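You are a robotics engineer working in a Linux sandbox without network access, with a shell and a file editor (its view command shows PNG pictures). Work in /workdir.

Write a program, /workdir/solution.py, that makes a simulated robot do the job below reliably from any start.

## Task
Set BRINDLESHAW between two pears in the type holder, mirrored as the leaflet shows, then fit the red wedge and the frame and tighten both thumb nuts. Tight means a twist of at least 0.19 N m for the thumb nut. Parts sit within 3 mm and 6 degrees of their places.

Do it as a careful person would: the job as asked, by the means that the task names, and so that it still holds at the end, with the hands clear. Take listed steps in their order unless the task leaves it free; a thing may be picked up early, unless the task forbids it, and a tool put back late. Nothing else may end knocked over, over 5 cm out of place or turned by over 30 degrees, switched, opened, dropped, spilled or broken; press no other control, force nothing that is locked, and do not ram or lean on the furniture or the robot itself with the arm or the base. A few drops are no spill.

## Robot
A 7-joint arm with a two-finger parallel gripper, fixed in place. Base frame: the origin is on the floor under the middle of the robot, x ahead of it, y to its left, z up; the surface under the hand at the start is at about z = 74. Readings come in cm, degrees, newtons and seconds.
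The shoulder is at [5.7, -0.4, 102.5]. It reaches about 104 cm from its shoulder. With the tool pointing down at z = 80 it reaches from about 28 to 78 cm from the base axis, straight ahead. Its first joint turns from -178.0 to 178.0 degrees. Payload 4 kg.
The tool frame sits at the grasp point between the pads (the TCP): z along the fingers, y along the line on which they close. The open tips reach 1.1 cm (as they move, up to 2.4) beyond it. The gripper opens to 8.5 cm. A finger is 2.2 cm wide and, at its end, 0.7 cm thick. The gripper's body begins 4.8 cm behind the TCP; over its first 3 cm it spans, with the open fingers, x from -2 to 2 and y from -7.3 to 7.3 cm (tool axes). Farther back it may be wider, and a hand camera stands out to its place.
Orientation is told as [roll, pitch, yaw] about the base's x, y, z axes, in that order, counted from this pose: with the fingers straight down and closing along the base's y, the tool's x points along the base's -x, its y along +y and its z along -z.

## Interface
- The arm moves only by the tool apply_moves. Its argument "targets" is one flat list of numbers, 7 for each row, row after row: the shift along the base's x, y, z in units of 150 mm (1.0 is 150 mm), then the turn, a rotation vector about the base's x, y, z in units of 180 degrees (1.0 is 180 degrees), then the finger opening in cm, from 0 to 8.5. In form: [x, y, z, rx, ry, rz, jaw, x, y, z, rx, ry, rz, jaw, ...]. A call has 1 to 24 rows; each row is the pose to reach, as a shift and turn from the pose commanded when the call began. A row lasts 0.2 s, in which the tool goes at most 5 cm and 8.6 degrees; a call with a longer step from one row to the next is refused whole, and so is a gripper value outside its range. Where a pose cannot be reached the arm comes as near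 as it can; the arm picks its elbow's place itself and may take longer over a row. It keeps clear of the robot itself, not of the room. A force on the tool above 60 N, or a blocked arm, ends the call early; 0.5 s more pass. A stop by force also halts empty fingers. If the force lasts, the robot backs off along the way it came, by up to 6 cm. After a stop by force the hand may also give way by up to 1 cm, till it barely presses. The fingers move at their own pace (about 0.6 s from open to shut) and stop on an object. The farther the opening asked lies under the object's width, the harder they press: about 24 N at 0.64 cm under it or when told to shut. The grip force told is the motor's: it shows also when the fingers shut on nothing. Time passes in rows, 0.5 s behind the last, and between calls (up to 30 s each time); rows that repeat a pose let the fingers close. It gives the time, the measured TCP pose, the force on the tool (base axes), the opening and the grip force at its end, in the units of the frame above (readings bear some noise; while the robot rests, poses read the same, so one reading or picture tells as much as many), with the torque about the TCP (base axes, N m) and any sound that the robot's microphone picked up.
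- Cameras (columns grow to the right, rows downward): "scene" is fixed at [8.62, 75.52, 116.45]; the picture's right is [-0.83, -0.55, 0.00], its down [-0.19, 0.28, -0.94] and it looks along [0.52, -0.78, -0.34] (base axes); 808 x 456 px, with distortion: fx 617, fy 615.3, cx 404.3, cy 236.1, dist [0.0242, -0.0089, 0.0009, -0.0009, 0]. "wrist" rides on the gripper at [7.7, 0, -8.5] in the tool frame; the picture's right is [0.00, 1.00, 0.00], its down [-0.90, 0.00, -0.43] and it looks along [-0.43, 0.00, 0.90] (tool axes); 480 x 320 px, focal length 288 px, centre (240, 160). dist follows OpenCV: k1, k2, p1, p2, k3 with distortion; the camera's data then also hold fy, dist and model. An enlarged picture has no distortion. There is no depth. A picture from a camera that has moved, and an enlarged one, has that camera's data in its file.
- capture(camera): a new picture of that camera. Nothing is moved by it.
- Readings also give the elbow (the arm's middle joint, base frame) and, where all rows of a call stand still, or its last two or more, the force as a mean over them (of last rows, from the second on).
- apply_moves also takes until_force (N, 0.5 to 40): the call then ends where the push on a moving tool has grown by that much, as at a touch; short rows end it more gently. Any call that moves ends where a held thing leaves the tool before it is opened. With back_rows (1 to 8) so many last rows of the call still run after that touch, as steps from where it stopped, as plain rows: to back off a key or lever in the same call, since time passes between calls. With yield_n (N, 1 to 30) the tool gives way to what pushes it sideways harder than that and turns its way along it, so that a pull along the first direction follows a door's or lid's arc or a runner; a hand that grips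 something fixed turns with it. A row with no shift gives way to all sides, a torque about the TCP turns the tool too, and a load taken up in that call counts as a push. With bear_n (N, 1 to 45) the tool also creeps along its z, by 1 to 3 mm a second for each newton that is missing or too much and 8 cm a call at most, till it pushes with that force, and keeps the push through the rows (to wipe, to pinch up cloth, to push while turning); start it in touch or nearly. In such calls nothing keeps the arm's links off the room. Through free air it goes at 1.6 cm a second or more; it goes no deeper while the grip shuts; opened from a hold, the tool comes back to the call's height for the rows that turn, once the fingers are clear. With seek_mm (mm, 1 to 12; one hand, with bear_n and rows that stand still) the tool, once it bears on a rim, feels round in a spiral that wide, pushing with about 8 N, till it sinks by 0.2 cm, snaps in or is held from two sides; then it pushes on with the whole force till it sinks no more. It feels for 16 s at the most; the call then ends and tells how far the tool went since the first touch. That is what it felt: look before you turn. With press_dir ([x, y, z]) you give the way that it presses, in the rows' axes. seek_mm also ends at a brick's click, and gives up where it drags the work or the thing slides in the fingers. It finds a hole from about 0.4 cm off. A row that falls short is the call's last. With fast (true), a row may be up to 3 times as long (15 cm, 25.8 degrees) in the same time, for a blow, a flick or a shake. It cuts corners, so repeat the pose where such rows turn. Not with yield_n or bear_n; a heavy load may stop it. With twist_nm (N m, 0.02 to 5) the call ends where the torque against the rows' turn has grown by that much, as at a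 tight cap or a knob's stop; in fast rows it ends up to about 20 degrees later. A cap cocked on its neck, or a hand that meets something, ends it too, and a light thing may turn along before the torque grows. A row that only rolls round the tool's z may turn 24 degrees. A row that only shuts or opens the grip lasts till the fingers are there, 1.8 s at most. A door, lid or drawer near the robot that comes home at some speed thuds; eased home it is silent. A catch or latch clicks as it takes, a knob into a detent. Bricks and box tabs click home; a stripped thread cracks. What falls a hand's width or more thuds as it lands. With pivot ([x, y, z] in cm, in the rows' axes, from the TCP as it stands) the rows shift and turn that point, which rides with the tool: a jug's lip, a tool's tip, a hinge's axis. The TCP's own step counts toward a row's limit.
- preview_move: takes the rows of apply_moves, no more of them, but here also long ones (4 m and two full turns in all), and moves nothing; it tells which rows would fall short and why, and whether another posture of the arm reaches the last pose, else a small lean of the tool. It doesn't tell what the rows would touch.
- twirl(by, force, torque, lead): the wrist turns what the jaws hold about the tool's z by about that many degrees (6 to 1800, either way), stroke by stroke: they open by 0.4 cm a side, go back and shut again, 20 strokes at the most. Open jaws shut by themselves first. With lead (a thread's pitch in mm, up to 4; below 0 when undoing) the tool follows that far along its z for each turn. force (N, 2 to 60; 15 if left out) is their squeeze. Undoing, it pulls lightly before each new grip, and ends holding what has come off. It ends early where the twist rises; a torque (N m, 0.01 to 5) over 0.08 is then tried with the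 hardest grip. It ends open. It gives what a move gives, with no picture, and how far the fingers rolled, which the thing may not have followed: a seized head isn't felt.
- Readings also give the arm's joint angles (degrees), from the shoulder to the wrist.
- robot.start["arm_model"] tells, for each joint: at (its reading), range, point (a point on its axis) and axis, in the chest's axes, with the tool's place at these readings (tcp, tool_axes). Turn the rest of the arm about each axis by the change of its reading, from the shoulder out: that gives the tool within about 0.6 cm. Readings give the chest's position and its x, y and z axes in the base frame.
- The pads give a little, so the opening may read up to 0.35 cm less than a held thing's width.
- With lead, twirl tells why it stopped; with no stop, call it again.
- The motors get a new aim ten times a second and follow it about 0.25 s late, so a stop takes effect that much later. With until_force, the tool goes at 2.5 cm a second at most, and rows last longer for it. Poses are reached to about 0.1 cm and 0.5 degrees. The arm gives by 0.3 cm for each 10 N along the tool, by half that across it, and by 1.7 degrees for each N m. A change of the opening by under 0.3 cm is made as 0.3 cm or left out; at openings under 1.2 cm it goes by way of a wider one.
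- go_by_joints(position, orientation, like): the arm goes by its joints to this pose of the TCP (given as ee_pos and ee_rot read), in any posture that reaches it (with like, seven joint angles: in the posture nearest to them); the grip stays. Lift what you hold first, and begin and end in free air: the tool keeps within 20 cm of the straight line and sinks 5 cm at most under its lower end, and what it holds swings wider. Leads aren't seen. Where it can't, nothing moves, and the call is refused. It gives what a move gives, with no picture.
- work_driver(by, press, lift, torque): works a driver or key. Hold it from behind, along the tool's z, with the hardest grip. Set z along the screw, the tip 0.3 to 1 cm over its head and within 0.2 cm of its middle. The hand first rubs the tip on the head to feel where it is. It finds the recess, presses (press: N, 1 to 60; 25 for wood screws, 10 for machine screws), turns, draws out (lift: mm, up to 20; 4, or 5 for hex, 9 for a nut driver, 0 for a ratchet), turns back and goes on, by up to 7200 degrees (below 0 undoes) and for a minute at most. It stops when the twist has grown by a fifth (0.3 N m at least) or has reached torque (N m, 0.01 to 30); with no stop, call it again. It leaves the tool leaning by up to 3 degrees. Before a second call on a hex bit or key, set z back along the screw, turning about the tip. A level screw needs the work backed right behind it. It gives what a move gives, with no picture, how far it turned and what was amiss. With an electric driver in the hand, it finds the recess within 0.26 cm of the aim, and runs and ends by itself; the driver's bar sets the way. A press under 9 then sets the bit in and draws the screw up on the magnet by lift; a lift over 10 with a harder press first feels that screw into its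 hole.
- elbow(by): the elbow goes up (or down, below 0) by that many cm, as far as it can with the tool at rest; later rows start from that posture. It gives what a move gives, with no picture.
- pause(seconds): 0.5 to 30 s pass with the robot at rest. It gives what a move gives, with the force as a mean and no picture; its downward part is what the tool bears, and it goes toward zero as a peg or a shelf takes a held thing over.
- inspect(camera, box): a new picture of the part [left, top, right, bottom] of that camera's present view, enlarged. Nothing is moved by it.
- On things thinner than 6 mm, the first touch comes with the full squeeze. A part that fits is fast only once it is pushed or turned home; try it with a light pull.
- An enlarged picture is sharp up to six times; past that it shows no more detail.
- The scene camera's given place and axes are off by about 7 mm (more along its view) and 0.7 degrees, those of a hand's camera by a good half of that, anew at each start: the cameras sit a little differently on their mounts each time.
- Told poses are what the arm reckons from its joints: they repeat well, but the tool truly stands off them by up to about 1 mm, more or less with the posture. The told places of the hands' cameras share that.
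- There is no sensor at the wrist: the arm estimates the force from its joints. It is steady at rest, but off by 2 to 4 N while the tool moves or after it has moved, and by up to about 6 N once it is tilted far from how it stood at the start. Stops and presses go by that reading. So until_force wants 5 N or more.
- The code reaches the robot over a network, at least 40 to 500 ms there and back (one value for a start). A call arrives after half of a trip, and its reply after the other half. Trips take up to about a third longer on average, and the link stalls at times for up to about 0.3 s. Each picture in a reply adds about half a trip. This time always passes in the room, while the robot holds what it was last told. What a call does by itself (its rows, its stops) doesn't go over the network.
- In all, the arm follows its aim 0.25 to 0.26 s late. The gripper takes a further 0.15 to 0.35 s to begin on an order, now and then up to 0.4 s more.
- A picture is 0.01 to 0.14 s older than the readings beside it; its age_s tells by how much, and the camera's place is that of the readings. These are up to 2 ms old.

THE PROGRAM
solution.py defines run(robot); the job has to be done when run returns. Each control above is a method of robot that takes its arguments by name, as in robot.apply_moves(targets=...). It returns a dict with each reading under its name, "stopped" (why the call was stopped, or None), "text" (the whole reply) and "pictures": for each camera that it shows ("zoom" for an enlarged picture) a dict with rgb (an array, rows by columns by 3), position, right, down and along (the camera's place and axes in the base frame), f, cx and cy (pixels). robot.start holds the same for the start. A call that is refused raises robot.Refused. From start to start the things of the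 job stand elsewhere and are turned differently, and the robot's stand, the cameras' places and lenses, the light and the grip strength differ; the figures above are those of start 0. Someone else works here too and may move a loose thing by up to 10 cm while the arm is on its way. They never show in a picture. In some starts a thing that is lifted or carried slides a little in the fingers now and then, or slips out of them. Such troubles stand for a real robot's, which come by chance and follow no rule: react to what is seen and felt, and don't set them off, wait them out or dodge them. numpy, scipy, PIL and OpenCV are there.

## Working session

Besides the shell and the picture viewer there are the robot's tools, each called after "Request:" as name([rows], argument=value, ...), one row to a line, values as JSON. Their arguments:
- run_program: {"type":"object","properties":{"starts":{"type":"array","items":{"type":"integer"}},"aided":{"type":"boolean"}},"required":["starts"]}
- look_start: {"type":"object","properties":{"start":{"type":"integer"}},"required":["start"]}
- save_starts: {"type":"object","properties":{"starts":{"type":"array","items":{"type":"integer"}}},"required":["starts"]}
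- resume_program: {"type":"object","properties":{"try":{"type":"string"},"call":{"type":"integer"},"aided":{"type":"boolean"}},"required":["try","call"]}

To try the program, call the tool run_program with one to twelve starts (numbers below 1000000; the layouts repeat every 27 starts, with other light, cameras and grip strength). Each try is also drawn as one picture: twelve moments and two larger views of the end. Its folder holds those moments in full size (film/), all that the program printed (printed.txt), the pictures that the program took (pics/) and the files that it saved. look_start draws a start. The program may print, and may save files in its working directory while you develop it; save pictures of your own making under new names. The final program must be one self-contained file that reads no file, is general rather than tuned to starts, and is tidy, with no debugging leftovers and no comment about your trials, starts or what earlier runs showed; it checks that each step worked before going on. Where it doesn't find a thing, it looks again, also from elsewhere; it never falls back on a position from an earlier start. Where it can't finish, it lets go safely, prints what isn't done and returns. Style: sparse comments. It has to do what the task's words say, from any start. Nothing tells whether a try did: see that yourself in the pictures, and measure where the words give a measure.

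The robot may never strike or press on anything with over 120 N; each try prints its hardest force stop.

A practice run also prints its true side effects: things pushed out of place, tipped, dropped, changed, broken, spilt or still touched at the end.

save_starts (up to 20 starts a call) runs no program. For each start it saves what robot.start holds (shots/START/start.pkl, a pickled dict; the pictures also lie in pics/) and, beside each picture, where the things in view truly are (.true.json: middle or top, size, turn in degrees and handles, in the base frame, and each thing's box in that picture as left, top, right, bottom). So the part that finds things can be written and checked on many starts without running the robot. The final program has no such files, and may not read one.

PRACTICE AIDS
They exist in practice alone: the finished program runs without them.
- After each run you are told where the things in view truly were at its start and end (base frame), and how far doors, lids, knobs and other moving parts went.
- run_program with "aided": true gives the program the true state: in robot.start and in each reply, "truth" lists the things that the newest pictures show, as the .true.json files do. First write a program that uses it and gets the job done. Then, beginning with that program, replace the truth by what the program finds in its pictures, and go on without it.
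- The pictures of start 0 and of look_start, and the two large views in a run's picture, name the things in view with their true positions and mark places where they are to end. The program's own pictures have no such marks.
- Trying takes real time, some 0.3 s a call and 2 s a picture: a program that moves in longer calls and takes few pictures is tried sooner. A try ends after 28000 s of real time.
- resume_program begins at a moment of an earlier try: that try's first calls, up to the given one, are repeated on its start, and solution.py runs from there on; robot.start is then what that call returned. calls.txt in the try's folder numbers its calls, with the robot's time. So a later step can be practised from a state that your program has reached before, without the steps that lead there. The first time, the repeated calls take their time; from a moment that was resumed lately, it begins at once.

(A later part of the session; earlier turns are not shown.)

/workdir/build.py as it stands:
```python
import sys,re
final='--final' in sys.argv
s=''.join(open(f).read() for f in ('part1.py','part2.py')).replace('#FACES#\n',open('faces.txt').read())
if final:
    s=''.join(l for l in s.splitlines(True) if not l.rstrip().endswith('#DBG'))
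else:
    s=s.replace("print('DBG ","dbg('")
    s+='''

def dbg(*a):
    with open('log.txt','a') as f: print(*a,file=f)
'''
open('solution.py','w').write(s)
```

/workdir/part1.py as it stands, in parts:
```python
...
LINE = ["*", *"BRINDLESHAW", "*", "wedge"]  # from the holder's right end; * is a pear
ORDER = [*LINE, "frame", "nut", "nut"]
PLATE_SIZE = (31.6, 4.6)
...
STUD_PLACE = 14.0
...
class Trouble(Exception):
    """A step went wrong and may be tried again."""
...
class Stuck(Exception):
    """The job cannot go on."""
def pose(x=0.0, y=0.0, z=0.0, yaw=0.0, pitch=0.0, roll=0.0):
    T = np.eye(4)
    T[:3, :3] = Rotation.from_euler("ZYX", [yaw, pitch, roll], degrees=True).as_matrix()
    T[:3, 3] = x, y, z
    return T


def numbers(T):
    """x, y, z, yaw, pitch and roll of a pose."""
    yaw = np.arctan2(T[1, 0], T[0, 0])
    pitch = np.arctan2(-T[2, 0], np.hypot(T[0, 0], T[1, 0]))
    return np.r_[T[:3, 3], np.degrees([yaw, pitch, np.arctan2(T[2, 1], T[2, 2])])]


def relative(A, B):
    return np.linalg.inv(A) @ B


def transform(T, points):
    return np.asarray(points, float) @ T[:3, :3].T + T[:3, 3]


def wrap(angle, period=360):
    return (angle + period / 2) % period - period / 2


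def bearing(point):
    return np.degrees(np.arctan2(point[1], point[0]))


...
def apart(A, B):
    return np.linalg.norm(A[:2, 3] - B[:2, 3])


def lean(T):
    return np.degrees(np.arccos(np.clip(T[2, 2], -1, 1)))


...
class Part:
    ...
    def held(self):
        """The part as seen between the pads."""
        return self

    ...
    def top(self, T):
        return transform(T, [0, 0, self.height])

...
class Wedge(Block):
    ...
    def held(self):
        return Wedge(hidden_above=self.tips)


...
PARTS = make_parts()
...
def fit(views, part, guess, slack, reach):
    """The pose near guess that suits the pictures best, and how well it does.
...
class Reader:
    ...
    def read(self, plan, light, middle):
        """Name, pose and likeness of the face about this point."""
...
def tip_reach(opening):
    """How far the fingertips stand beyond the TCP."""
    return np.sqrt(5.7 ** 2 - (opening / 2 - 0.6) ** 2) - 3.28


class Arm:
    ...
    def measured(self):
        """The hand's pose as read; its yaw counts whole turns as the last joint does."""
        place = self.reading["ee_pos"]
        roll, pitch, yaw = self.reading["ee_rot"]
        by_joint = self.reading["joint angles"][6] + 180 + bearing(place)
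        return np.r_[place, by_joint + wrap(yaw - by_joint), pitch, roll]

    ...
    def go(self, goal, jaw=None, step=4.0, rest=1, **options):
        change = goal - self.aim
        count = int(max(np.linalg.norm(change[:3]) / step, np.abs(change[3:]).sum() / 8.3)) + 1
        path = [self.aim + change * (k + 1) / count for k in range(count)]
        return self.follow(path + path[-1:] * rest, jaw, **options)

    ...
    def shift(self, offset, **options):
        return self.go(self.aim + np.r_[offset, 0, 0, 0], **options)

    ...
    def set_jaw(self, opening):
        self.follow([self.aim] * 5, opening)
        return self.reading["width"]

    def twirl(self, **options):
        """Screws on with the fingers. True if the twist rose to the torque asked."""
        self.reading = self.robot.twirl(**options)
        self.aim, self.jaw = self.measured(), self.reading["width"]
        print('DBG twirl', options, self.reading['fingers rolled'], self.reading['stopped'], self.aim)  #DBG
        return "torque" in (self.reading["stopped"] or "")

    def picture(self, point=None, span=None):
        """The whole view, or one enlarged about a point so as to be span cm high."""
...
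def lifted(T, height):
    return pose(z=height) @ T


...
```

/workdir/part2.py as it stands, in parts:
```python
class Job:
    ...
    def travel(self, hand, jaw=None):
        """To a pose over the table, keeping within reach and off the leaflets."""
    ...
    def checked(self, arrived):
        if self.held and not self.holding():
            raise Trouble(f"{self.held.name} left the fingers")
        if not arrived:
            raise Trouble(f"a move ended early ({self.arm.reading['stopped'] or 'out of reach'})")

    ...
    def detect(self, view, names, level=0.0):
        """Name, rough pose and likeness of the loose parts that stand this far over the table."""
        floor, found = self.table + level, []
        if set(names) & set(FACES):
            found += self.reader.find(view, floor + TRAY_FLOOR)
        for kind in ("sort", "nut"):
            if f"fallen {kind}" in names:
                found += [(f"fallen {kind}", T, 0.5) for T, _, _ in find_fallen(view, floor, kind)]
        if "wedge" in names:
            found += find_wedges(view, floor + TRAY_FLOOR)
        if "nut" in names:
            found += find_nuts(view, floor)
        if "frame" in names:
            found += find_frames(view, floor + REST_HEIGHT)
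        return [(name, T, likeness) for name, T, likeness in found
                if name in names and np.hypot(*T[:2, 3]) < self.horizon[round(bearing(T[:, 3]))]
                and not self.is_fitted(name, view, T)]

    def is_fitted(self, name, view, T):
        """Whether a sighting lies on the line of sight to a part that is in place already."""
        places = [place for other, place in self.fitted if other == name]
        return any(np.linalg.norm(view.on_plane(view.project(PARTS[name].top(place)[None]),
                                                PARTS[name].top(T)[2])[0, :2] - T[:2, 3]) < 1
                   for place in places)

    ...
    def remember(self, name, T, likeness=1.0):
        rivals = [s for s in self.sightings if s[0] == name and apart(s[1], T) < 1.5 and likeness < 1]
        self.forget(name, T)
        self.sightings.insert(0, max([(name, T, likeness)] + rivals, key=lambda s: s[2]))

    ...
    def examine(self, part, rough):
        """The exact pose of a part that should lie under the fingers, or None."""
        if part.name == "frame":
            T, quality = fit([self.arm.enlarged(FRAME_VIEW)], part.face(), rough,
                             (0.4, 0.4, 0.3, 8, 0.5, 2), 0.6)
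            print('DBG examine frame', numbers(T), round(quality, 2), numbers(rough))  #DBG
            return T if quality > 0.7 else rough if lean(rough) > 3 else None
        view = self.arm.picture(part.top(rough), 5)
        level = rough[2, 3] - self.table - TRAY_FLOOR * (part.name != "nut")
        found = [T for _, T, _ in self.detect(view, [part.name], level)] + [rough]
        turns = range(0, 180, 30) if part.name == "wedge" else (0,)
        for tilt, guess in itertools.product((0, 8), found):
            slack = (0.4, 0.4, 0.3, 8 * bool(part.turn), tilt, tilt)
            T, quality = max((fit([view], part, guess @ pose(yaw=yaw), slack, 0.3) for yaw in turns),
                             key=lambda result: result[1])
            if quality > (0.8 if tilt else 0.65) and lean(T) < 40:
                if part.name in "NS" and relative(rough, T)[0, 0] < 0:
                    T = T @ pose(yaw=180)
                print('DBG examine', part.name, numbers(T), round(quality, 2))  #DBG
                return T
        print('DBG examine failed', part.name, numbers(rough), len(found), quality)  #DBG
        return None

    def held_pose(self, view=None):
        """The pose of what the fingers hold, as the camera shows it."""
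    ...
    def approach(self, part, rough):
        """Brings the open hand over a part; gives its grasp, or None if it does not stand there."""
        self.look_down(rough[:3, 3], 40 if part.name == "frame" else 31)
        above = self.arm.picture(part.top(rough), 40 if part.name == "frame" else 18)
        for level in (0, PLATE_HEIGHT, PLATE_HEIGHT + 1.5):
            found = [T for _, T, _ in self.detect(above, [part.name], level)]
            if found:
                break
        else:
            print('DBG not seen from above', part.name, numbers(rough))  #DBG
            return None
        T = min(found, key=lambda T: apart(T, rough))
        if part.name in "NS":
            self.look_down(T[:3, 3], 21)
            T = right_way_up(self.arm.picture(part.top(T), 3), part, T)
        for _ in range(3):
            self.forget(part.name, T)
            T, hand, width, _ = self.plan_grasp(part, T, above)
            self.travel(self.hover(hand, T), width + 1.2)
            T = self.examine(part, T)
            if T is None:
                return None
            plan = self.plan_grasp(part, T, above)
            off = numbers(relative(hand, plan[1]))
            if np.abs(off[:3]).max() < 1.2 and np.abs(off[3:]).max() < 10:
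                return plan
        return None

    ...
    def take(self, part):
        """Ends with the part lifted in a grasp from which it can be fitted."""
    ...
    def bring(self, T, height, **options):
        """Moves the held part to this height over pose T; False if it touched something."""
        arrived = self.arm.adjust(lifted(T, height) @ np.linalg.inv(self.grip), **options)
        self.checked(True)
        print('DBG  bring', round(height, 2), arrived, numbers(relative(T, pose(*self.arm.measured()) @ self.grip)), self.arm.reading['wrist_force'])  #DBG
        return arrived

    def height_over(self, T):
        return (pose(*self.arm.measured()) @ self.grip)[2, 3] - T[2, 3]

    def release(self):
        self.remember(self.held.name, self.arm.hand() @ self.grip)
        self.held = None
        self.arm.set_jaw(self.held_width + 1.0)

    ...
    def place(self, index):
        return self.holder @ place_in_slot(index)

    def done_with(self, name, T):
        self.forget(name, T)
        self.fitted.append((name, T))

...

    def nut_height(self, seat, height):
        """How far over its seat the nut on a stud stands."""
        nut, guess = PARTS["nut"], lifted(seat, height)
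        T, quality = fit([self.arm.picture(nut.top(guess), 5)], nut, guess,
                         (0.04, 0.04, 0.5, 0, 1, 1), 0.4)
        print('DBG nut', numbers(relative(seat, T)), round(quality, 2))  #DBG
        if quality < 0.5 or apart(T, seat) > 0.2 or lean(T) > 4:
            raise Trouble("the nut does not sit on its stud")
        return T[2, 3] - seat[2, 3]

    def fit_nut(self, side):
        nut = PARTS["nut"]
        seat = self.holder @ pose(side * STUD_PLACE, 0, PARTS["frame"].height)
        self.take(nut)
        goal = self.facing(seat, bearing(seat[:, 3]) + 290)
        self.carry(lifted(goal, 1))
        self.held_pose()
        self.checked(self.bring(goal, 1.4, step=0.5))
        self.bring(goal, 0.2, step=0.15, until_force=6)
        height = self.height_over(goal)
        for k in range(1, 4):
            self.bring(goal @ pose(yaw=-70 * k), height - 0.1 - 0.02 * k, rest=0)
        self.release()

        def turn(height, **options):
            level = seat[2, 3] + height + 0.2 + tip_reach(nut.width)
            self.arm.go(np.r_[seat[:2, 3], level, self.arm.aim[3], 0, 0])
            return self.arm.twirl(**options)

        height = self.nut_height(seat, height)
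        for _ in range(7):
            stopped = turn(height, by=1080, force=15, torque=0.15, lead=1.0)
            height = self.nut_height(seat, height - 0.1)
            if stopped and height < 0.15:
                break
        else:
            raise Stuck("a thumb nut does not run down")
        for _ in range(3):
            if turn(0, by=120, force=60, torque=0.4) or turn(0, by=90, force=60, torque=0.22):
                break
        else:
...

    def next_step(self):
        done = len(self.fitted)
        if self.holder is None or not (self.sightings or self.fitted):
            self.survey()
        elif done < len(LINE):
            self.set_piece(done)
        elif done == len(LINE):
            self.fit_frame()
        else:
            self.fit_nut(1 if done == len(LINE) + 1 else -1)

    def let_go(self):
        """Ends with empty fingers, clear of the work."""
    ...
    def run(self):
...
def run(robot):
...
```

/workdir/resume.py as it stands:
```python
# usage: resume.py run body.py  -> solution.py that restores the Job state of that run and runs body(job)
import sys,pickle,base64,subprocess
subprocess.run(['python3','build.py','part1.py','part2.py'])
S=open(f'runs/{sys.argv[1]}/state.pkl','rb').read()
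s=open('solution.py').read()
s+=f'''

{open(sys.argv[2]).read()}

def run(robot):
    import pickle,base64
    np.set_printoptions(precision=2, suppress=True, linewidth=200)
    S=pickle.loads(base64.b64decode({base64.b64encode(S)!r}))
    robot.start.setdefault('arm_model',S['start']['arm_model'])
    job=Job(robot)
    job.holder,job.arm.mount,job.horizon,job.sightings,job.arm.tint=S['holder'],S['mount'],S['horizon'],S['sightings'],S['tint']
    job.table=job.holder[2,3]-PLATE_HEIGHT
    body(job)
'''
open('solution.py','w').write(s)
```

View /workdir/tmp/a.png

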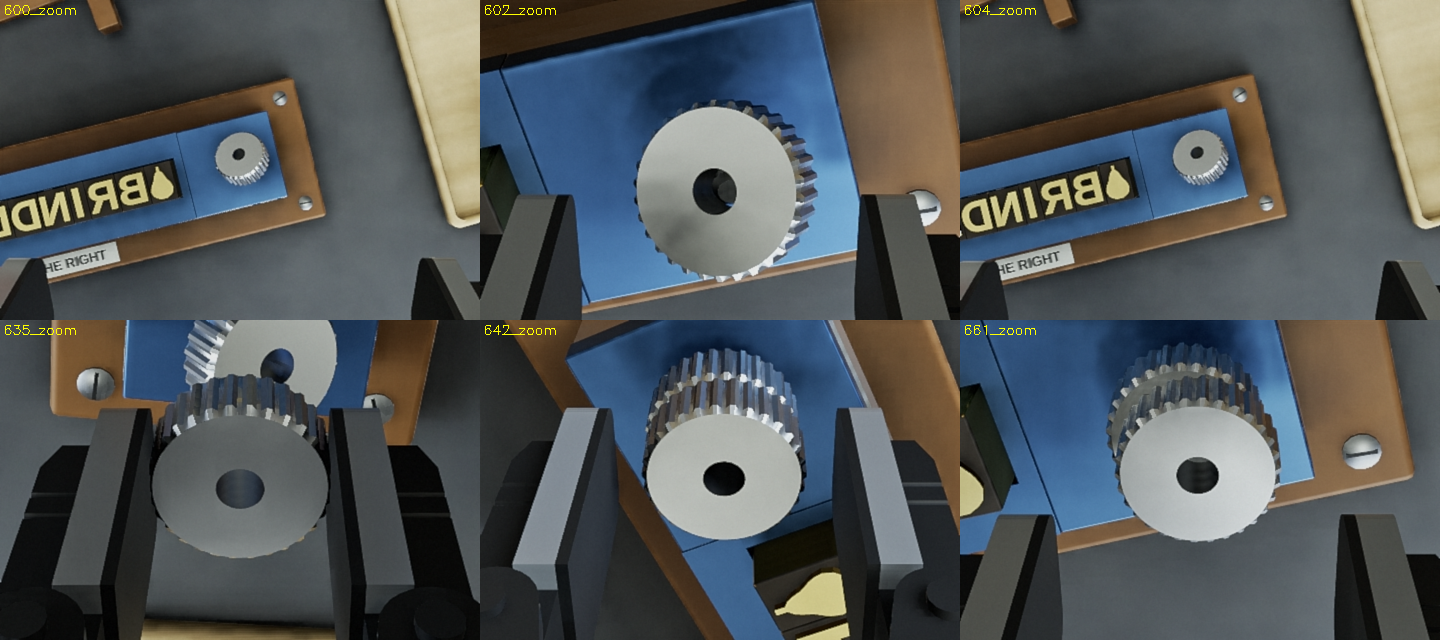

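```bash
cd /workdir && cp part1.py tmp/part1_v4.py && cp part2.py tmp/part2_v4.py && python3 - <<'E'
s=open('part2.py').read()
old=s[s.index("        for tilt, guess in itertools.product((0, 8), found):"):s.index("                if part.name in \"NS\" and relative(rough, T)")]
new='''        attempts = ((0.3, 0, 0.3, 0.65), (0.3, 8, 0.3, 0.8), (1.0, 12, 0.5, 0.75))
        for (rise, tilt, reach, least), guess in itertools.product(attempts, found):
            slack = (reach + 0.1, reach + 0.1, rise, 8 * bool(part.turn), tilt, tilt)
            fits = [fit([view], part, guess @ pose(yaw=yaw), slack, reach) for yaw in turns]
            T, quality = max(fits, key=lambda result: result[1])
            if quality > least and lean(T) < 40:
'''
s=s.replace(old,new)
old=s[s.index("    def nut_height(self, seat, height):"):s.index("    def next_step(self):")]
new='''    def nut_height(self, seat, height):
        """How far over its seat the nut on a stud stands, or None if none sits there."""
        nut, guess = PARTS["nut"], lifted(seat, height)
        T, quality = fit([self.arm.picture(nut.top(guess), 5)], nut, guess,
                         (0.04, 0.04, 0.5, 0, 1, 1), 0.4)
        print('DBG nut', numbers(relative(seat, T)), round(quality, 2))  #DBG
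        height = T[2, 3] - seat[2, 3]
        sits = quality > 0.5 and apart(T, seat) < 0.2 and lean(T) < 4 and height < 1
        return height if sits else None

    def start_nut(self, seat):
        """Stands a nut on a stud and turns it back to find the thread; gives its height."""
        facing = bearing(seat[:, 3]) + 290
        if any(name == "nut" and apart(T, seat) < 2 for name, T, _ in self.sightings):
            self.travel(pose(*seat[:2, 3], seat[2, 3] + 5.5, facing), 4)
            height = self.nut_height(seat, 0.3)
            if height is not None:
                return height
        self.take(PARTS["nut"])
        goal = self.facing(seat, facing)
        self.carry(lifted(goal, 1) @ pose(y=4))
        self.held_pose()
        self.carry(lifted(goal, 1))
        self.held_pose()
        if self.bring(goal, 1.4, step=0.3, until_force=8):
            self.bring(goal, 0.2, step=0.15, until_force=6)
        height = self.height_over(goal)
        if height > 1:
            self.let_go()
            self.remember("nut", seat)
            raise Trouble("something is in the way on the stud")
        for k in range(1, 4):
            self.bring(goal @ pose(yaw=-70 * k), height - 0.1 - 0.02 * k, rest=0)
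        self.release()
        return self.nut_height(seat, height)

    def turn_nut(self, seat, height, **options):
        level = seat[2, 3] + height + 0.2 + tip_reach(PARTS["nut"].width)
        self.checked(self.arm.go(np.r_[seat[:2, 3], level, self.arm.aim[3], 0, 0], step=1))
        return self.arm.twirl(**options)

    def fit_nut(self, side):
        seat = self.holder @ pose(side * STUD_PLACE, 0, PARTS["frame"].height)
        height, stopped = self.start_nut(seat), False
        for _ in range(8):
            if height is None:
                raise Trouble("the nut does not sit on its stud")
            if stopped and height < 0.15:
                break
            stopped = self.turn_nut(seat, height, by=1080, force=15, torque=0.15, lead=1.0)
            height = self.nut_height(seat, height - 0.1)
        else:
            raise Stuck("a thumb nut does not run down")
        for _ in range(3):
            if (self.turn_nut(seat, 0, by=120, force=60, torque=0.4)
                    or self.turn_nut(seat, 0, by=90, force=60, torque=0.22)):
                break
        else:
            print("A thumb nut may not be tight: the fingers slip on it")
        self.done_with("nut", seat)
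        self.rise()

'''
new=new.replace('''        self.carry(lifted(goal, 1) @ pose(y=4))
        self.held_pose()
''','')
s=s.replace(old,new)
open('part2.py','w').write(s)
E
cat > tmp/body.py <<'E'
def restore(job, n):
    for i, name in enumerate(ORDER[:n]):
        job.fitted.append((name, job.place(i) if i < len(LINE) else job.holder))
    job.sightings = [s for s in job.sightings if s[0] not in ORDER[:n]]

def body(job):
    restore(job, 15)
    carry = job.carry
    plan = {15: [(14, 0.25), (14.1, -0.1)], 16: [(-14, 0.03), (-14.4,0)]}
    def dropping(T):
        p = plan[len(job.fitted)]
        if p and job.held.name == 'nut' and T[2, 3] > 76:
            x, y = p.pop(0)
            G = T.copy(); G[:2, 3] = transform(job.holder, [x, y, 0])[:2]
            carry(G)
            dbg('INJECT', x, y, job.arm.aim, job.arm.reading['time_s'])
            job.arm.set_jaw(job.held_width + 1.5); job.arm.shift([0, 0, 5]); job.arm.set_jaw(0.0); job.arm.set_jaw(0.0)
            job.checked(True)
        carry(T)
    job.carry = dropping
    job.run()
E
python3 resume.py 023_start13 tmp/body.py; grep -n "twirl\|^nut" runs/023_start11/log.txt | cut -c1-220
```

```text
217:nut [ 0.02 -0.03  0.58  0.    0.19  0.05] 1.0
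218:twirl {'by': 1080, 'force': 15, 'torque': 0.15, 'lead': 1.0} 830.0 None [ 51.49 -18.95  80.09 -50.4   -0.3   -0.4 ]
219:nut [-0.   -0.06  0.33  0.   -0.19  0.27] 0.98
220:twirl {'by': 1080, 'force': 15, 'torque': 0.15, 'lead': 1.0} 900.0 None [ 51.49 -18.95  79.92 -50.6   -0.1   -0.2 ]
221:nut [-0.   -0.05  0.11  0.   -0.07  0.2 ] 0.99
222:twirl {'by': 1080, 'force': 15, 'torque': 0.15, 'lead': 1.0} 245.0 the twist at the wrist rose to the torque asked for [ 51.49 -18.89  79.8  102.9   -0.1    0.3 ]
223:nut [ 0.04 -0.03  0.02  0.    0.04  0.01] 0.99
224:twirl {'by': 120, 'force': 60, 'torque': 0.4} 120.0 None [ 51.56 -19.    79.83 -16.9    0.    -0.1 ]
225:twirl {'by': 90, 'force': 60, 'torque': 0.22} 17.0 the twist at the wrist rose to the torque asked for [ 51.57 -19.03  79.73 -38.8    0.     0.  ]
236:nut [ 0.   -0.03  0.57  0.    0.16  0.12] 0.99
237:twirl {'by': 1080, 'force': 15, 'torque': 0.15, 'lead': 1.0} 830.0 None [ 51.54   9.03  80.07 -20.2    0.2    0.2 ]
238:nut [-0.02 -0.04  0.33  0.    0.05  0.36] 0.99
239:twirl {'by': 1080, 'force': 15, 'torque': 0.15, 'lead': 1.0} 900.0 None [ 51.45   9.03  79.85 -20.7    0.4    0.5 ]
240:nut [-0.02 -0.05  0.09  0.   -0.    0.38] 1.0
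241:twirl {'by': 1080, 'force': 15, 'torque': 0.15, 'lead': 1.0} 219.0 the twist at the wrist rose to the torque asked for [ 51.5    9.04  79.76 174.7    0.2    0.1 ]
242:nut [-0.03 -0.01  0.01  0.   -0.17 -0.39] 0.76
243:twirl {'by': 120, 'force': 60, 'torque': 0.4} 120.0 None [51.5   9.05 79.79 54.9  -0.2  -0.3 ]
244:twirl {'by': 90, 'force': 60, 'torque': 0.22} 1.0 the twist at the wrist rose to the torque asked for [51.42  8.93 79.75 53.8   0.3   0.4 ]
```

Request:
resume_program(try="023_start13", call=397)

```text
start 13: the program ran to its end; ended at 1510 s after 196 calls; force stops 0; side effects: none; picture: runs/033_start13/film.png
truly, at the start (base frame, cm): pear ornament middle [51.4, 34.6, 75.6], turned 122.0 degrees; letter b type middle [58.7, 31.1, 75.6], turned 30.0 degrees; letter r type middle [60.4, -28.7, 75.6], turned -90.0 degrees; letter i type middle [46.0, 32.7, 75.6], turned -75.0 degrees; letter n type middle [66.5, -39.9, 75.6], turned 106.0 degrees; letter d type middle [47.9, 27.3, 75.6], turned -73.0 degrees; letter l type middle [60.6, -34.4, 75.6], turned 174.0 degrees; letter e type middle [66.3, -34.2, 75.6], turned -82.0 degrees; letter s type middle [53.3, 29.2, 75.6], turned -61.0 degrees; letter h type middle [54.9, 41.9, 75.6], turned -82.0 degrees; letter a type middle [44.2, 38.1, 75.6], turned -157.0 degrees; letter w type middle [49.5, 40.0, 75.6], turned -84.0 degrees; pear ornament middle [60.8, -40.1, 75.6], turned -84.0 degrees; locking wedge middle [54.9, -34.6, 75.4], turned 2.0 degrees; locking frame middle [67.8, 0.3, 75.7], turned -85.0 degrees; thumb nut middle [75.7, 13.3, 74.5], turned -113.0 degrees
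truly, at the end (base frame, cm): pear ornament middle [56.5, -9.7, 77.2], turned -90.0 degrees; letter b type middle [56.5, -8.3, 77.2], turned -90.0 degrees; letter r type middle [56.5, -6.7, 77.2], turned -90.0 degrees; letter i type middle [56.5, -5.5, 77.2], turned -90.0 degrees; letter n type middle [56.5, -4.3, 77.2], turned -90.0 degrees; letter d type middle [56.5, -2.7, 77.2], turned -90.0 degrees; letter l type middle [56.5, -1.3, 77.2], turned -90.0 degrees; letter e type middle [56.5, 0.1, 77.2], turned -90.0 degrees; letter s type middle [56.5, 1.6, 77.2], turned -90.0 degrees; letter h type middle [56.5, 3.1, 77.2], turned -90.0 degrees; letter a type middle [56.5, 4.7, 77.2], turned -90.0 degrees; letter w type middle [56.5, 6.6, 77.2], turned -90.0 degrees; pear ornament middle [56.5, 8.4, 77.2], turned -90.0 degrees; locking wedge middle [56.5, 9.7, 77.0], turned 90.0 degrees; locking frame middle [56.6, 0.1, 76.9], turned -90.0 degrees; thumb nut middle [56.5, -14.0, 77.7], turned -120.0 degrees
Trying again: nut left the fingers
Trying again: nut left the fingers
Trying again: something is in the way on the stud
Trying again: something is in the way on the stud
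Trying again: nut left the fingers
```

```bash
cd /workdir && grep -v "crowding\|bring" runs/033_start13/log.txt | cut -c1-200; cat runs/033_start13/printed.txt
```

```text
examine nut [75.65 13.31 74.02  0.   -0.    0.  ] 0.93
gripped nut 2.55 38.0 [ 75.65  13.31  76.65 129.98   0.     0.  ] [-1.5, 1.2, 2.2] 775.8
INJECT 14 0.25 [ 56.67 -14.05  83.81 276.02   0.     0.  ] 782.7
TROUBLE nut left the fingers 791.1 [ 56.67 -14.05  88.81 276.02   0.     0.  ] [-29.6, 39.7, -24.1, 83.3, 17.6, 60.2, 97.8]
nut [-0.    0.13  0.8   0.   -0.93 -3.18] 0.32
examine nut [ 56.51 -14.16  78.07  -0.    30.74  13.14] 0.8
examine nut [ 56.44 -14.12  77.98  -0.    30.74  13.14] 0.92
gripped nut 2.49 38.2 [ 57.74 -14.72  80.18 163.65 -32.91  -4.47] [-1.4, 1.0, 0.5] 811.5
INJECT 14.1 -0.1 [ 56.32 -14.15  83.81 276.02   0.     0.  ] 819.4
TROUBLE nut left the fingers 827.6 [ 56.32 -14.15  88.81 276.02   0.     0.  ] [-29.7, 39.4, -23.8, 83.9, 17.1, 60.1, 97.9]
nut [ 0.05 -0.22  0.45  0.    0.5   2.78] 0.21
examine failed nut [ 55.62 -14.15  75.13   0.    -0.     0.  ] 1 0.26785714285714285
candidates nut None [('nut', [55.7, -14.1]), ('nut', [76.6, -23.0])]
examine failed nut [ 55.69 -14.18  75.52   0.    -0.     0.  ] 1 0.2767857142857143
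examine nut [ 76.61 -23.06  74.     0.    -0.     0.  ] 0.94
gripped nut 2.49 38.1 [ 76.1  -22.91  76.8  163.25  25.5    0.  ] [-1.1, -1.1, 2.0] 867.1
held nut [ 0.16 -0.06 -0.02 -0.    0.12  0.03] 0.73 tight 0.68  873.0
elbow [-26.0, 1.3, -25.6, 134.8, 0.5, 18.5, 0.4] [-0.   -0.01 -0.03  0.29  0.1  -0.1 ]
examine nut [44.86 -0.06 74.02  0.   -0.    0.  ] 0.98
gripped nut 2.61 38.1 [ 44.86  -0.06  76.65 179.93   0.     0.  ] [-1.8, -0.2, 1.0] 898.7
held nut [-0.06  0.03  0.07 -0.    0.19 -0.  ] 0.84 tight 0.79  904.4
held nut [-0.   -0.1   0.04  0.   -0.29 -0.01] 1.05 tight 1.0  913.1
TROUBLE something is in the way on the stud 923.4 [ 45.     0.    82.88 180.1    0.1    0.1 ] [-11.0, 30.2, -15.1, 114.5, 12.8, 36.8, -12.2]
nut [-0.   -0.04 -0.02 -0.   -0.57 -0.13] 0.21
elbow [-27.2, 17.6, -13.3, 114.0, 8.1, 23.7, -5.4] [ 0.07  0.02  0.03 -0.02 -0.1  -0.2 ]
examine failed nut [ 55.2  -14.42  75.78   0.    -0.     0.  ] 1 0.2857142857142857
elbow [-28.1, 17.6, -14.4, 114.1, 8.8, 23.8, -6.1] [-0.03  0.02  0.02 -0.32 -0.2  -0.3 ]
elbow [-30.8, 10.6, -16.8, 104.0, 3.7, 40.6, -1.4] [-0.   -0.03  0.03 -0.22 -0.2  -0.3 ]
candidates nut None [('nut', [55.2, -14.4]), ('nut', [44.9, -0.1])]
elbow [-28.8, 16.3, -13.9, 115.7, 7.3, 23.4, -4.5] [-0.    0.04  0.05 -0.06 -0.4  -0.3 ]
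examine failed nut [ 55.31 -14.4   76.52   0.    -0.     0.  ] 1 0.23214285714285715
elbow [-29.0, 16.4, -14.4, 115.9, 8.6, 23.1, -5.9] [-0.01  0.04 -0.02 -0.16 -0.2  -0.1 ]
elbow [-24.8, 1.5, -24.6, 134.5, 1.3, 18.8, -1.2] [ 0.02  0.03 -0.06 -0.3  -0.1  -0.2 ]
examine nut [44.99 -0.02 74.02  0.   -0.    0.  ] 0.96
gripped nut 2.61 38.2 [ 44.99  -0.02  76.65 179.98   0.     0.  ] [-1.9, -1.7, 1.5] 974.0
held nut [ 0.04  0.06  0.   -0.    0.16  0.05] 0.87 tight 0.82  979.9
held nut [-0.03 -0.07 -0.04 -0.   -0.26 -0.01] 1.05 tight 1.0  988.7
TROUBLE something is in the way on the stud 999.0 [ 44.87  -0.02  82.88 179.8    0.2    0.  ] [-12.8, 30.4, -17.2, 114.7, 14.5, 36.7, -14.1]
nut [ 0.02 -0.04  0.49 -0.    1.02  0.91] 0.16
elbow [-28.0, 17.7, -14.7, 113.7, 10.2, 24.2, -7.3] [ 0.04 -0.01  0.05  0.08 -0.3   0.2 ]
examine nut [ 55.52 -14.35  77.76  -0.   -23.54  14.95] 1.0
examine nut [ 55.53 -14.37  77.78  -0.   -23.54  14.95] 0.95
gripped nut 2.61 38.3 [ 54.51 -15.05  80.11 165.16  19.11 -20.38] [-2.4, -0.1, 4.1] 1024.0
held nut [ 0.02 -0.04 -0.03 -0.    0.74 -0.19] 0.84 tight 0.79  1031.9
nut [ 0.01  0.    0.54 -0.   -0.03  0.16] 0.92
twirl {'by': 1080, 'force': 15, 'torque': 0.15, 'lead': 1.0} 820.0 None [ 56.47 -14.05  79.98 -34.3    0.1    0.  ]
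nut [-0.    0.03  0.36  0.   -0.16  0.14] 0.81
twirl {'by': 1080, 'force': 15, 'torque': 0.15, 'lead': 1.0} 900.0 None [ 56.48 -14.07  79.91 -34.2    0.5    0.6 ]
nut [-0.02  0.01  0.1   0.   -0.19  0.18] 0.81
twirl {'by': 1080, 'force': 15, 'torque': 0.15, 'lead': 1.0} 244.0 the twist at the wrist rose to the torque asked for [ 56.43 -13.98  79.86 136.2    0.4    0.5 ]
nut [ 0.03  0.02  0.03  0.    0.06 -0.42] 0.76
twirl {'by': 120, 'force': 60, 'torque': 0.4} 120.0 None [ 56.39 -14.09  79.78  16.4   -0.2    0.4 ]
twirl {'by': 90, 'force': 60, 'torque': 0.22} 52.0 the twist at the wrist rose to the torque asked for [ 56.4  -14.08  79.82  21.8    0.     0.1 ]
elbow [17.5, 0.0, 18.3, 135.7, -1.5, 18.9, 2.1] [ 0.02 -0.03 -0.02  0.05 -0.2  -0.2 ]
examine nut [44.87 -0.03 74.03  0.   -0.    0.  ] 0.98
gripped nut 2.61 38.6 [ 44.87  -0.03  76.66 179.96   0.     0.  ] [-0.8, 0.5, 0.0] 1279.1
INJECT -14 0.03 [ 56.47  13.95  83.81 303.89   0.     0.  ] 1285.4
TROUBLE nut left the fingers 1293.6 [ 56.47  13.95  88.81 303.89   0.     0.  ] [3.5, 39.2, -20.2, 83.2, 14.4, 60.2, 97.4]
nut [-0.02  0.01  0.62 -0.   -0.23  0.33] 0.77
twirl {'by': 1080, 'force': 15, 'torque': 0.15, 'lead': 1.0} 1030.0 None [56.43 13.99 80.08 -5.8   0.    0.8 ]
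nut [-0.03  0.    0.37  0.   -0.09  0.21] 0.87
twirl {'by': 1080, 'force': 15, 'torque': 0.15, 'lead': 1.0} 720.0 None [56.53 13.95 79.91 -5.7   0.    0.4 ]
nut [-0.02 -0.01  0.14 -0.   -0.12  0.27] 0.87
twirl {'by': 1080, 'force': 15, 'torque': 0.15, 'lead': 1.0} 425.0 the twist at the wrist rose to the torque asked for [ 56.5   13.97  79.96 162.2    0.1    0.2 ]
nut [-0.01  0.01  0.01 -0.   -0.01 -0.11] 0.91
twirl {'by': 120, 'force': 60, 'torque': 0.4} 120.0 None [56.49 13.96 79.74 42.1   0.1  -0.1 ]
twirl {'by': 90, 'force': 60, 'torque': 0.22} 31.0 the twist at the wrist rose to the torque asked for [56.44 13.92 79.78 67.8   0.1  -0.1 ]
Trying again: nut left the fingers
Trying again: nut left the fingers
Trying again: something is in the way on the stud
Trying again: something is in the way on the stud
Trying again: nut left the fingers
```

View /workdir/runs/033_start13/film.png

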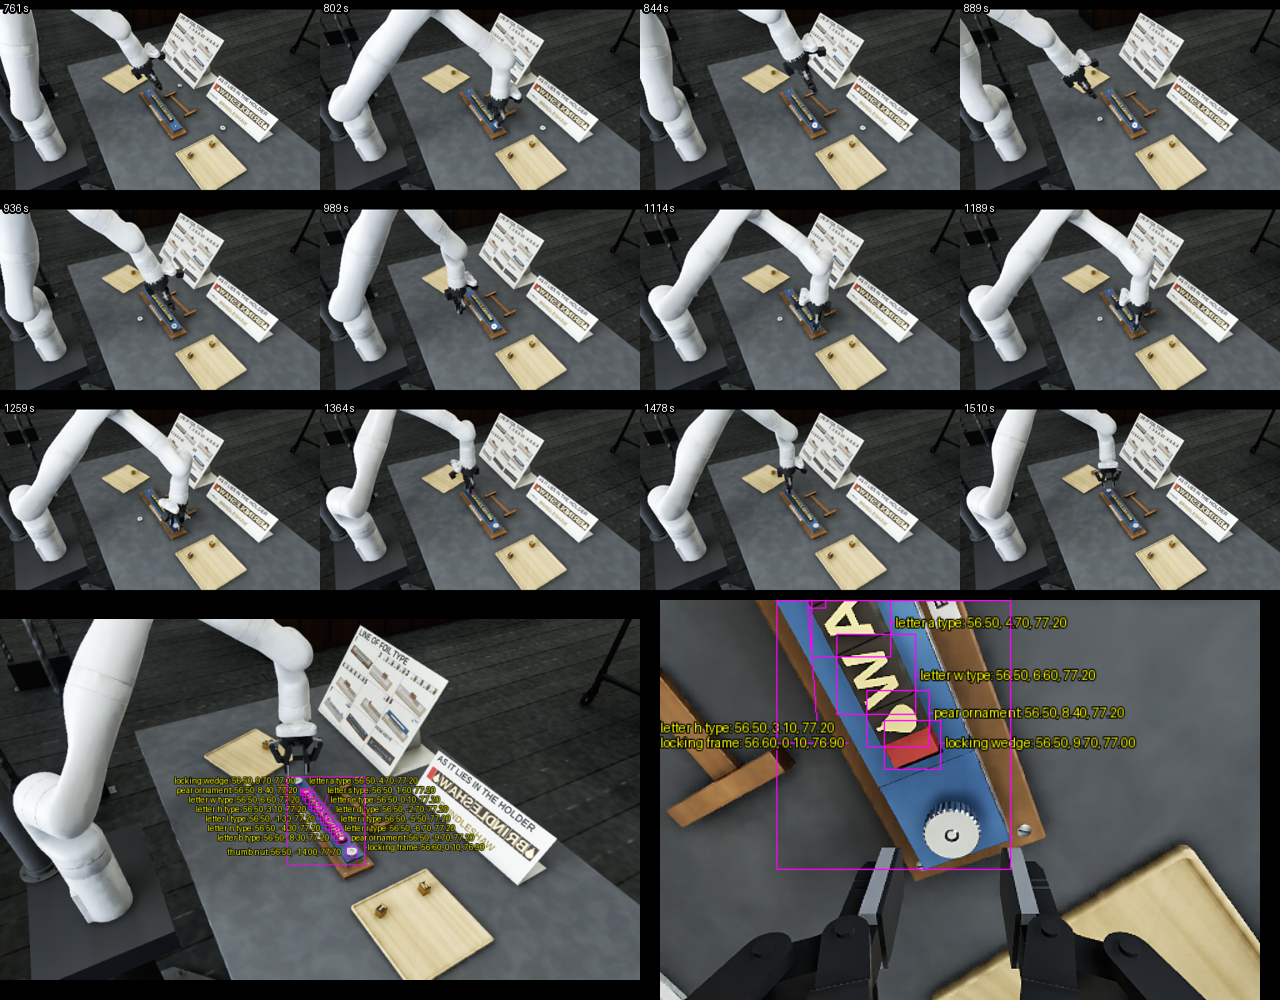

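```bash
cd /workdir && python3 - <<'E'
s=open('part2.py').read()
s=s.replace('''                if name in names and np.hypot(*T[:2, 3]) < self.horizon[round(bearing(T[:, 3]))]
                and not self.is_fitted(name, view, T)]
''','''                if name in names and np.hypot(*T[:2, 3]) < self.horizon[round(bearing(T[:, 3]))]
                and not self.is_fitted(name, view, T)]

    def inside_holder(self, T):
        x, y, z = relative(self.holder, T)[:3, 3]
        return abs(x) < PLATE_SIZE[0] / 2 and abs(y) < PLATE_SIZE[1] / 2 and z < -1
''')
s=s.replace('''            found = [T for _, T, _ in self.detect(above, [part.name], level)]
            if found:''','''            found = [T for _, T, _ in self.detect(above, [part.name], level)
                     if not self.inside_holder(T)]
            if found:''')
s=s.replace('''        found = [T for _, T, _ in self.detect(view, [part.name], level)] + [rough]
''','''        found = [T for _, T, _ in self.detect(view, [part.name], level)]
        found += [rough, lifted(rough, 1.2)]
''')
open('part2.py','w').write(s)
E
grep -n "gripped\|frame sits" runs/023_start11/log.txt | tail -5 | cut -c1-200; grep -n "" runs/023_start11/calls.txt | awk -F'[ :]' 'NR>380 && NR<520' | cut -c1-110 | grep -n -i "twirl" | head -3; head -3 runs/023_start11/calls.txt
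```

```text
176:gripped wedge 2.02 20.2 [ 47.09 -40.08  77.7  205.64   0.     0.  ] [0.1, 1.3, 2.2] 576.9
187:gripped frame 4.61 23.1 [ 62.74  -0.73  77.73 270.43  -0.15  -0.4 ] [0.0, -0.5, 0.6] 608.1
206:frame sits [-0.01  0.03 -0.04  0.03 -0.91  0.  ] 0.9141414141414141
210:gripped nut 2.48 20.6 [ 68.33  15.44  76.62 222.73   0.     0.  ] [-0.4, 1.2, 2.6] 638.3
229:gripped nut 2.59 25.1 [ 68.23 -28.06  76.62 127.65   0.     0.  ] [-1.5, 0.2, 2.9] 880.3
50:430:430 719.0 s twirl
53:433:433 792.7 s twirl
56:436:436 832.0 s twirl
1 8.7 s go_by_joints
2 10.6 s apply_moves
3 10.7 s capture
```

```bash
cd /workdir && sed -n 428,446p runs/023_start11/calls.txt; cat > tmp/body.py <<'E'
def body(job):
    a = job.arm
    seat = job.holder @ pose(STUD_PLACE, 0, 0.6)
    def yaw():
        r = a.robot.capture(camera='wrist')
        return [(t['yaw'], t['centre'], [k for k in t if k not in ('yaw','centre','name')]) for t in r['truth'] if 'nut' in t['name']]
    dbg(a.aim, a.reading['joint angles'], a.reading['ft_torque'], yaw())
    level = seat[2, 3] + 0.2 + tip_reach(2.55)
    a.go(np.r_[seat[:2, 3], level, bearing(seat[:,3]) + 250, 0, 0], 3.6)
    dbg('open', a.robot.pause(seconds=1)['ft_torque'], yaw())
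    a.set_jaw(0); a.set_jaw(0)
    dbg('shut', a.reading['grasp_force'], a.robot.pause(seconds=1)['ft_torque'], yaw())
    for k in range(24):
        a.go(a.aim + [0,0,0,-0.3 if k<8 else -1.5,0,0])
        r = a.robot.pause(seconds=1)
        dbg(k, r['ee_rot'], r['ft_torque'], yaw()[0][0])
E
python3 resume.py 023_start11 tmp/body.py
```

```text
428 656.3 s inspect
429 657.3 s apply_moves
430 719.0 s twirl
431 719.1 s inspect
432 720.1 s apply_moves
433 792.7 s twirl
434 792.8 s inspect
435 793.8 s apply_moves
436 832.0 s twirl
437 832.0 s inspect
438 833.1 s apply_moves
439 842.6 s twirl
440 843.6 s apply_moves
441 864.5 s twirl
442 865.6 s apply_moves
443 870.2 s apply_moves
444 872.6 s apply_moves
445 872.7 s inspect
446 875.2 s apply_moves
```

Request:
resume_program(try="023_start11", call=441, aided=true)

```text
start 11: the program ran to its end; ended at 945 s after 81 calls; force stops 0; side effects: type nut0 is still touched; picture: runs/034_start11/film.png
truly, at the start (base frame, cm): pear ornament middle [50.3, 28.5, 75.6], turned 80.0 degrees; letter b type middle [53.2, 21.0, 75.6], turned -13.0 degrees; letter r type middle [48.9, -32.8, 75.6], turned -67.0 degrees; letter i type middle [45.0, 30.7, 75.6], turned -118.0 degrees; letter n type middle [59.0, -40.6, 75.6], turned 130.0 degrees; letter d type middle [42.8, 25.5, 75.6], turned -116.0 degrees; letter l type middle [51.4, -37.9, 75.6], turned -163.0 degrees; letter e type middle [56.5, -35.4, 75.6], turned -58.0 degrees; letter s type middle [48.0, 23.2, 75.6], turned -104.0 degrees; letter h type middle [57.8, 31.4, 75.6], turned -125.0 degrees; letter a type middle [47.3, 36.0, 75.6], turned 160.0 degrees; letter w type middle [52.5, 33.7, 75.6], turned -127.0 degrees; pear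 ornament middle [53.9, -43.1, 75.6], turned -60.0 degrees; locking wedge middle [46.3, -40.4, 75.4], turned 26.0 degrees; locking frame middle [62.7, -4.2, 75.7], turned -90.0 degrees; thumb nut middle [68.3, 15.4, 74.5], turned -100.0 degrees
truly, at the end (base frame, cm): pear ornament middle [51.5, -14.7, 77.2], turned -90.0 degrees; letter b type middle [51.5, -13.2, 77.2], turned -90.0 degrees; letter r type middle [51.5, -11.7, 77.2], turned -90.0 degrees; letter i type middle [51.5, -10.4, 77.2], turned -90.0 degrees; letter n type middle [51.5, -9.2, 77.2], turned -90.0 degrees; letter d type middle [51.5, -7.7, 77.2], turned -90.0 degrees; letter l type middle [51.5, -6.2, 77.2], turned -90.0 degrees; letter e type middle [51.5, -4.9, 77.2], turned -90.0 degrees; letter s type middle [51.5, -3.4, 77.2], turned -90.0 degrees; letter h type middle [51.5, -1.9, 77.2], turned -90.0 degrees; letter a type middle [51.5, -0.3, 77.2], turned -90.0 degrees; letter w type middle [51.5, 1.7, 77.2], turned -90.0 degrees; pear ornament middle [51.5, 3.5, 77.2], turned -90.0 degrees; locking wedge middle [51.5, 4.8, 77.0], turned 90.0 degrees; locking frame middle [51.5, -5.1, 76.9], turned -90.0 degrees; thumb nut middle [51.5, -19.0, 77.7], turned -112.0 degrees
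```

```bash
cd /workdir && cat runs/034_start11/log.txt | cut -c1-220
```

```text
[ 51.56 -19.04  79.71 -38.8    0.     0.  ] [8.5, 52.0, 53.7, 96.9, -48.8, 57.5, -155.9] [0.16, 0.02, 0.0] [(-110.0, [51.5, -19.0, 77.7], ['size', 'tilt', 'foot_top_z'])]
open [0.28, -0.17, 0.03] [(-110.0, [51.5, -19.0, 77.7], ['size', 'tilt', 'foot_top_z'])]
shut 25.8 [0.26, 0.16, 0.04] [(-110.0, [51.5, -19.0, 77.7], ['size', 'tilt', 'foot_top_z'])]
0 [-0.1, 0.1, -130.5] [0.17, -0.12, -0.04] -110.0
1 [-0.1, 0.1, -131.0] [0.05, -0.24, 0.0] -110.0
2 [-0.1, 0.1, -131.5] [0.17, 0.0, 0.07] -110.0
3 [-0.1, 0.1, -131.5] [0.25, -0.03, -0.08] -110.0
4 [-0.1, 0.1, -132.0] [0.1, -0.22, -0.09] -110.0
5 [-0.1, 0.1, -132.1] [0.26, 0.06, -0.09] -110.0
6 [-0.1, 0.1, -132.6] [0.07, -0.24, -0.04] -110.0
7 [-0.1, 0.1, -132.7] [0.25, 0.01, -0.04] -110.0
8 [-0.1, 0.2, -134.4] [-0.01, -0.17, -0.03] -110.0
9 [-0.2, 0.1, -136.0] [0.06, 0.01, 0.04] -110.0
10 [-0.2, 0.2, -137.3] [0.24, 0.11, -0.11] -110.0
11 [-0.2, 0.1, -138.9] [0.2, 0.1, -0.15] -110.0
12 [-0.2, 0.2, -140.4] [0.21, 0.05, -0.09] -110.0
13 [-0.2, 0.1, -142.1] [0.2, 0.08, 0.05] -110.0
14 [-0.2, 0.2, -143.3] [-0.12, -0.46, -0.15] -110.0
15 [-0.2, 0.2, -144.8] [-0.15, -0.41, -0.18] -110.0
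16 [-0.2, 0.2, -146.3] [0.06, -0.06, -0.11] -110.0
17 [-0.2, 0.2, -147.6] [0.16, -0.03, -0.11] -110.0
18 [-0.2, 0.2, -148.9] [0.16, 0.07, -0.06] -111.0
19 [-0.3, 0.2, -150.5] [-0.21, -0.13, 0.2] -111.0
20 [-0.3, 0.2, -152.0] [0.09, 0.19, 0.01] -111.0
21 [-0.3, 0.2, -153.5] [-0.02, 0.12, 0.29] -112.0
22 [-0.2, 0.2, -155.1] [0.23, 0.01, 0.04] -112.0
23 [-0.2, -0.1, -156.7] [0.35, 0.09, -0.1] -112.0
```

```bash
cd /workdir && for d in runs/0*; do [ -f $d/log.txt ] && grep -q "force': 60" $d/log.txt && { echo -n "$d grip $(grep 'gripped nut' $d/log.txt | tail -1 | awk '{print $4}') : "; grep "^twirl" $d/log.txt | grep -v "15, 'torque': 0.15, 'lead': 1.0} [0-9.]* None" | sed -E "s/twirl \{'by': ([0-9]+), 'force': ([0-9]+), 'torque': ([0-9.]+)[^}]*\} ([0-9.]+) (None|the twist[^[]*).*/\3:\4:\5/; s/the twist.*/STOP/" | tr '\n' ' '; echo; }; done
```

```text
runs/021_start10 grip 34.4 : 0.15:399.0:STOP 0.4:107.0:STOP 0.15:219.0:STOP 0.4:120.0:None 0.22:23.0:STOP 
runs/021_start2 grip 31.2 : 0.15:219.0:STOP 0.4:120.0:None 0.22:28.0:STOP 0.15:219.0:STOP 0.4:41.0:STOP 
runs/021_start4 grip 43.8 : 0.15:219.0:STOP 0.4:10.0:STOP 0.15:226.0:STOP 0.4:1.0:STOP 
runs/021_start6 grip 25.6 : 0.15:244.0:STOP 0.4:120.0:None 0.22:21.0:STOP 0.15:193.0:STOP 0.4:120.0:None 0.22:22.0:STOP 
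runs/021_start8 grip 40.7 : 0.15:399.0:STOP 0.4:11.0:STOP 0.15:218.0:STOP 0.4:38.0:STOP 
runs/023_start11 grip 25.1 : 0.15:245.0:STOP 0.4:120.0:None 0.22:17.0:STOP 0.15:219.0:STOP 0.4:120.0:None 0.22:1.0:STOP 
runs/023_start13 grip 38.1 : 0.15:220.0:STOP 0.4:11.0:STOP 0.15:399.0:STOP 0.4:120.0:None 0.22:2.0:STOP 
runs/023_start14 grip 26.6 : 0.15:245.0:STOP 0.4:120.0:None 0.22:22.0:STOP 0.15:245.0:STOP 0.4:120.0:None 0.22:22.0:STOP 
runs/023_start5 grip 22.3 : 0.15:399.0:STOP 0.4:120.0:None 0.22:21.0:STOP 0.15:219.0:STOP 0.4:120.0:None 0.22:78.0:STOP 
runs/033_start13 grip 38.6 : 0.15:244.0:STOP 0.4:120.0:None 0.22:52.0:STOP 0.15:425.0:STOP 0.4:120.0:None 0.22:31.0:STOP 
```

```bash
cd /workdir && cat > tmp/body.py <<'E'
def body(job):
    a = job.arm
    seat = job.holder @ pose(STUD_PLACE, 0, 0.6)
    def yaw():
        r = a.robot.capture(camera='wrist')
        return [t['yaw'] for t in r['truth'] if 'nut' in t['name']]
    level = seat[2, 3] + 0.2 + tip_reach(2.55)
    def series(tag, jaw, sign, n=40, step=1.0):
        rows = []
        for k in range(n):
            a.go(a.aim + [0,0,0,sign*step,0,0], jaw, rest=0)
            r = a.reading
            rows.append((r['ft_torque'][2], wrap(r['ee_rot'][2] - a.aim[3]), r['grasp_force'], r['width']))
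        rows = np.array(rows)
        dbg(tag, 'torque', rows[:,0].tolist())
        dbg(tag, 'mean', rows[8:].mean(0).round(3).tolist(), 'sem', (rows[8:].std(0)/np.sqrt(n-8)).round(3).tolist(), yaw())
    start = np.r_[seat[:2, 3], level, bearing(seat[:,3]) + 280, 0, 0]
    a.go(start, 3.6)
    dbg(yaw())
    series('free cw', 3.6, -1)
    series('free ccw', 3.6, 1)
    a.set_jaw(0); a.set_jaw(0)
    series('grip cw', 0, -1)
    series('grip cw', 0, -1)
    a.set_jaw(3.6); a.go(start); 
    r = a.robot.twirl(by=120, force=60, torque=0.22); dbg(r['text'], yaw())
    a.reading = r; a.aim = a.measured(); a.jaw = r['width']
    r = a.robot.twirl(by=120, force=60, torque=0.3); dbg(r['text'], yaw())
    a.reading = r; a.aim = a.measured(); a.jaw = r['width']
    a.go(start - [0,0,0,90,0,0], 3.6); a.set_jaw(0); a.set_jaw(0)
    for k in range(3): series('grip ccw', 0, 1, 20)
E
python3 resume.py 023_start11 tmp/body.py
```

```text
(no output)
```

Request:
resume_program(try="023_start11", call=441, aided=true)

```text
start 11: the program ran to its end; ended at 1095 s after 241 calls; force stops 0; side effects: type nut0 is still touched; picture: runs/035_start11/film.png
truly, at the start (base frame, cm): pear ornament middle [50.3, 28.5, 75.6], turned 80.0 degrees; letter b type middle [53.2, 21.0, 75.6], turned -13.0 degrees; letter r type middle [48.9, -32.8, 75.6], turned -67.0 degrees; letter i type middle [45.0, 30.7, 75.6], turned -118.0 degrees; letter n type middle [59.0, -40.6, 75.6], turned 130.0 degrees; letter d type middle [42.8, 25.5, 75.6], turned -116.0 degrees; letter l type middle [51.4, -37.9, 75.6], turned -163.0 degrees; letter e type middle [56.5, -35.4, 75.6], turned -58.0 degrees; letter s type middle [48.0, 23.2, 75.6], turned -104.0 degrees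; letter h type middle [57.8, 31.4, 75.6], turned -125.0 degrees; letter a type middle [47.3, 36.0, 75.6], turned 160.0 degrees; letter w type middle [52.5, 33.7, 75.6], turned -127.0 degrees; pear ornament middle [53.9, -43.1, 75.6], turned -60.0 degrees; locking wedge middle [46.3, -40.4, 75.4], turned 26.0 degrees; locking frame middle [62.7, -4.2, 75.7], turned -90.0 degrees; thumb nut middle [68.3, 15.4, 74.5], turned -100.0 degrees
truly, at the end (base frame, cm): pear ornament middle [51.5, -14.7, 77.2], turned -90.0 degrees; letter b type middle [51.5, -13.2, 77.2], turned -90.0 degrees; letter r type middle [51.5, -11.7, 77.2], turned -90.0 degrees; letter i type middle [51.5, -10.4, 77.2], turned -90.0 degrees; letter n type middle [51.5, -9.2, 77.2], turned -90.0 degrees; letter d type middle [51.5, -7.7, 77.2], turned -90.0 degrees; letter l type middle [51.5, -6.2, 77.2], turned -90.0 degrees; letter e type middle [51.5, -4.9, 77.2], turned -90.0 degrees; letter s type middle [51.5, -3.4, 77.2], turned -90.0 degrees; letter h type middle [51.5, -1.9, 77.2], turned -90.0 degrees; letter a type middle [51.5, -0.3, 77.2], turned -90.0 degrees; letter w type middle [51.5, 1.7, 77.2], turned -90.0 degrees; pear ornament middle [51.5, 3.5, 77.2], turned -90.0 degrees; locking wedge middle [51.5, 4.8, 77.0], turned 90.0 degrees; locking frame middle [51.5, -5.1, 76.9], turned -90.0 degrees; thumb nut middle [51.5, -19.0, 77.7], turned -110.0 degrees
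```

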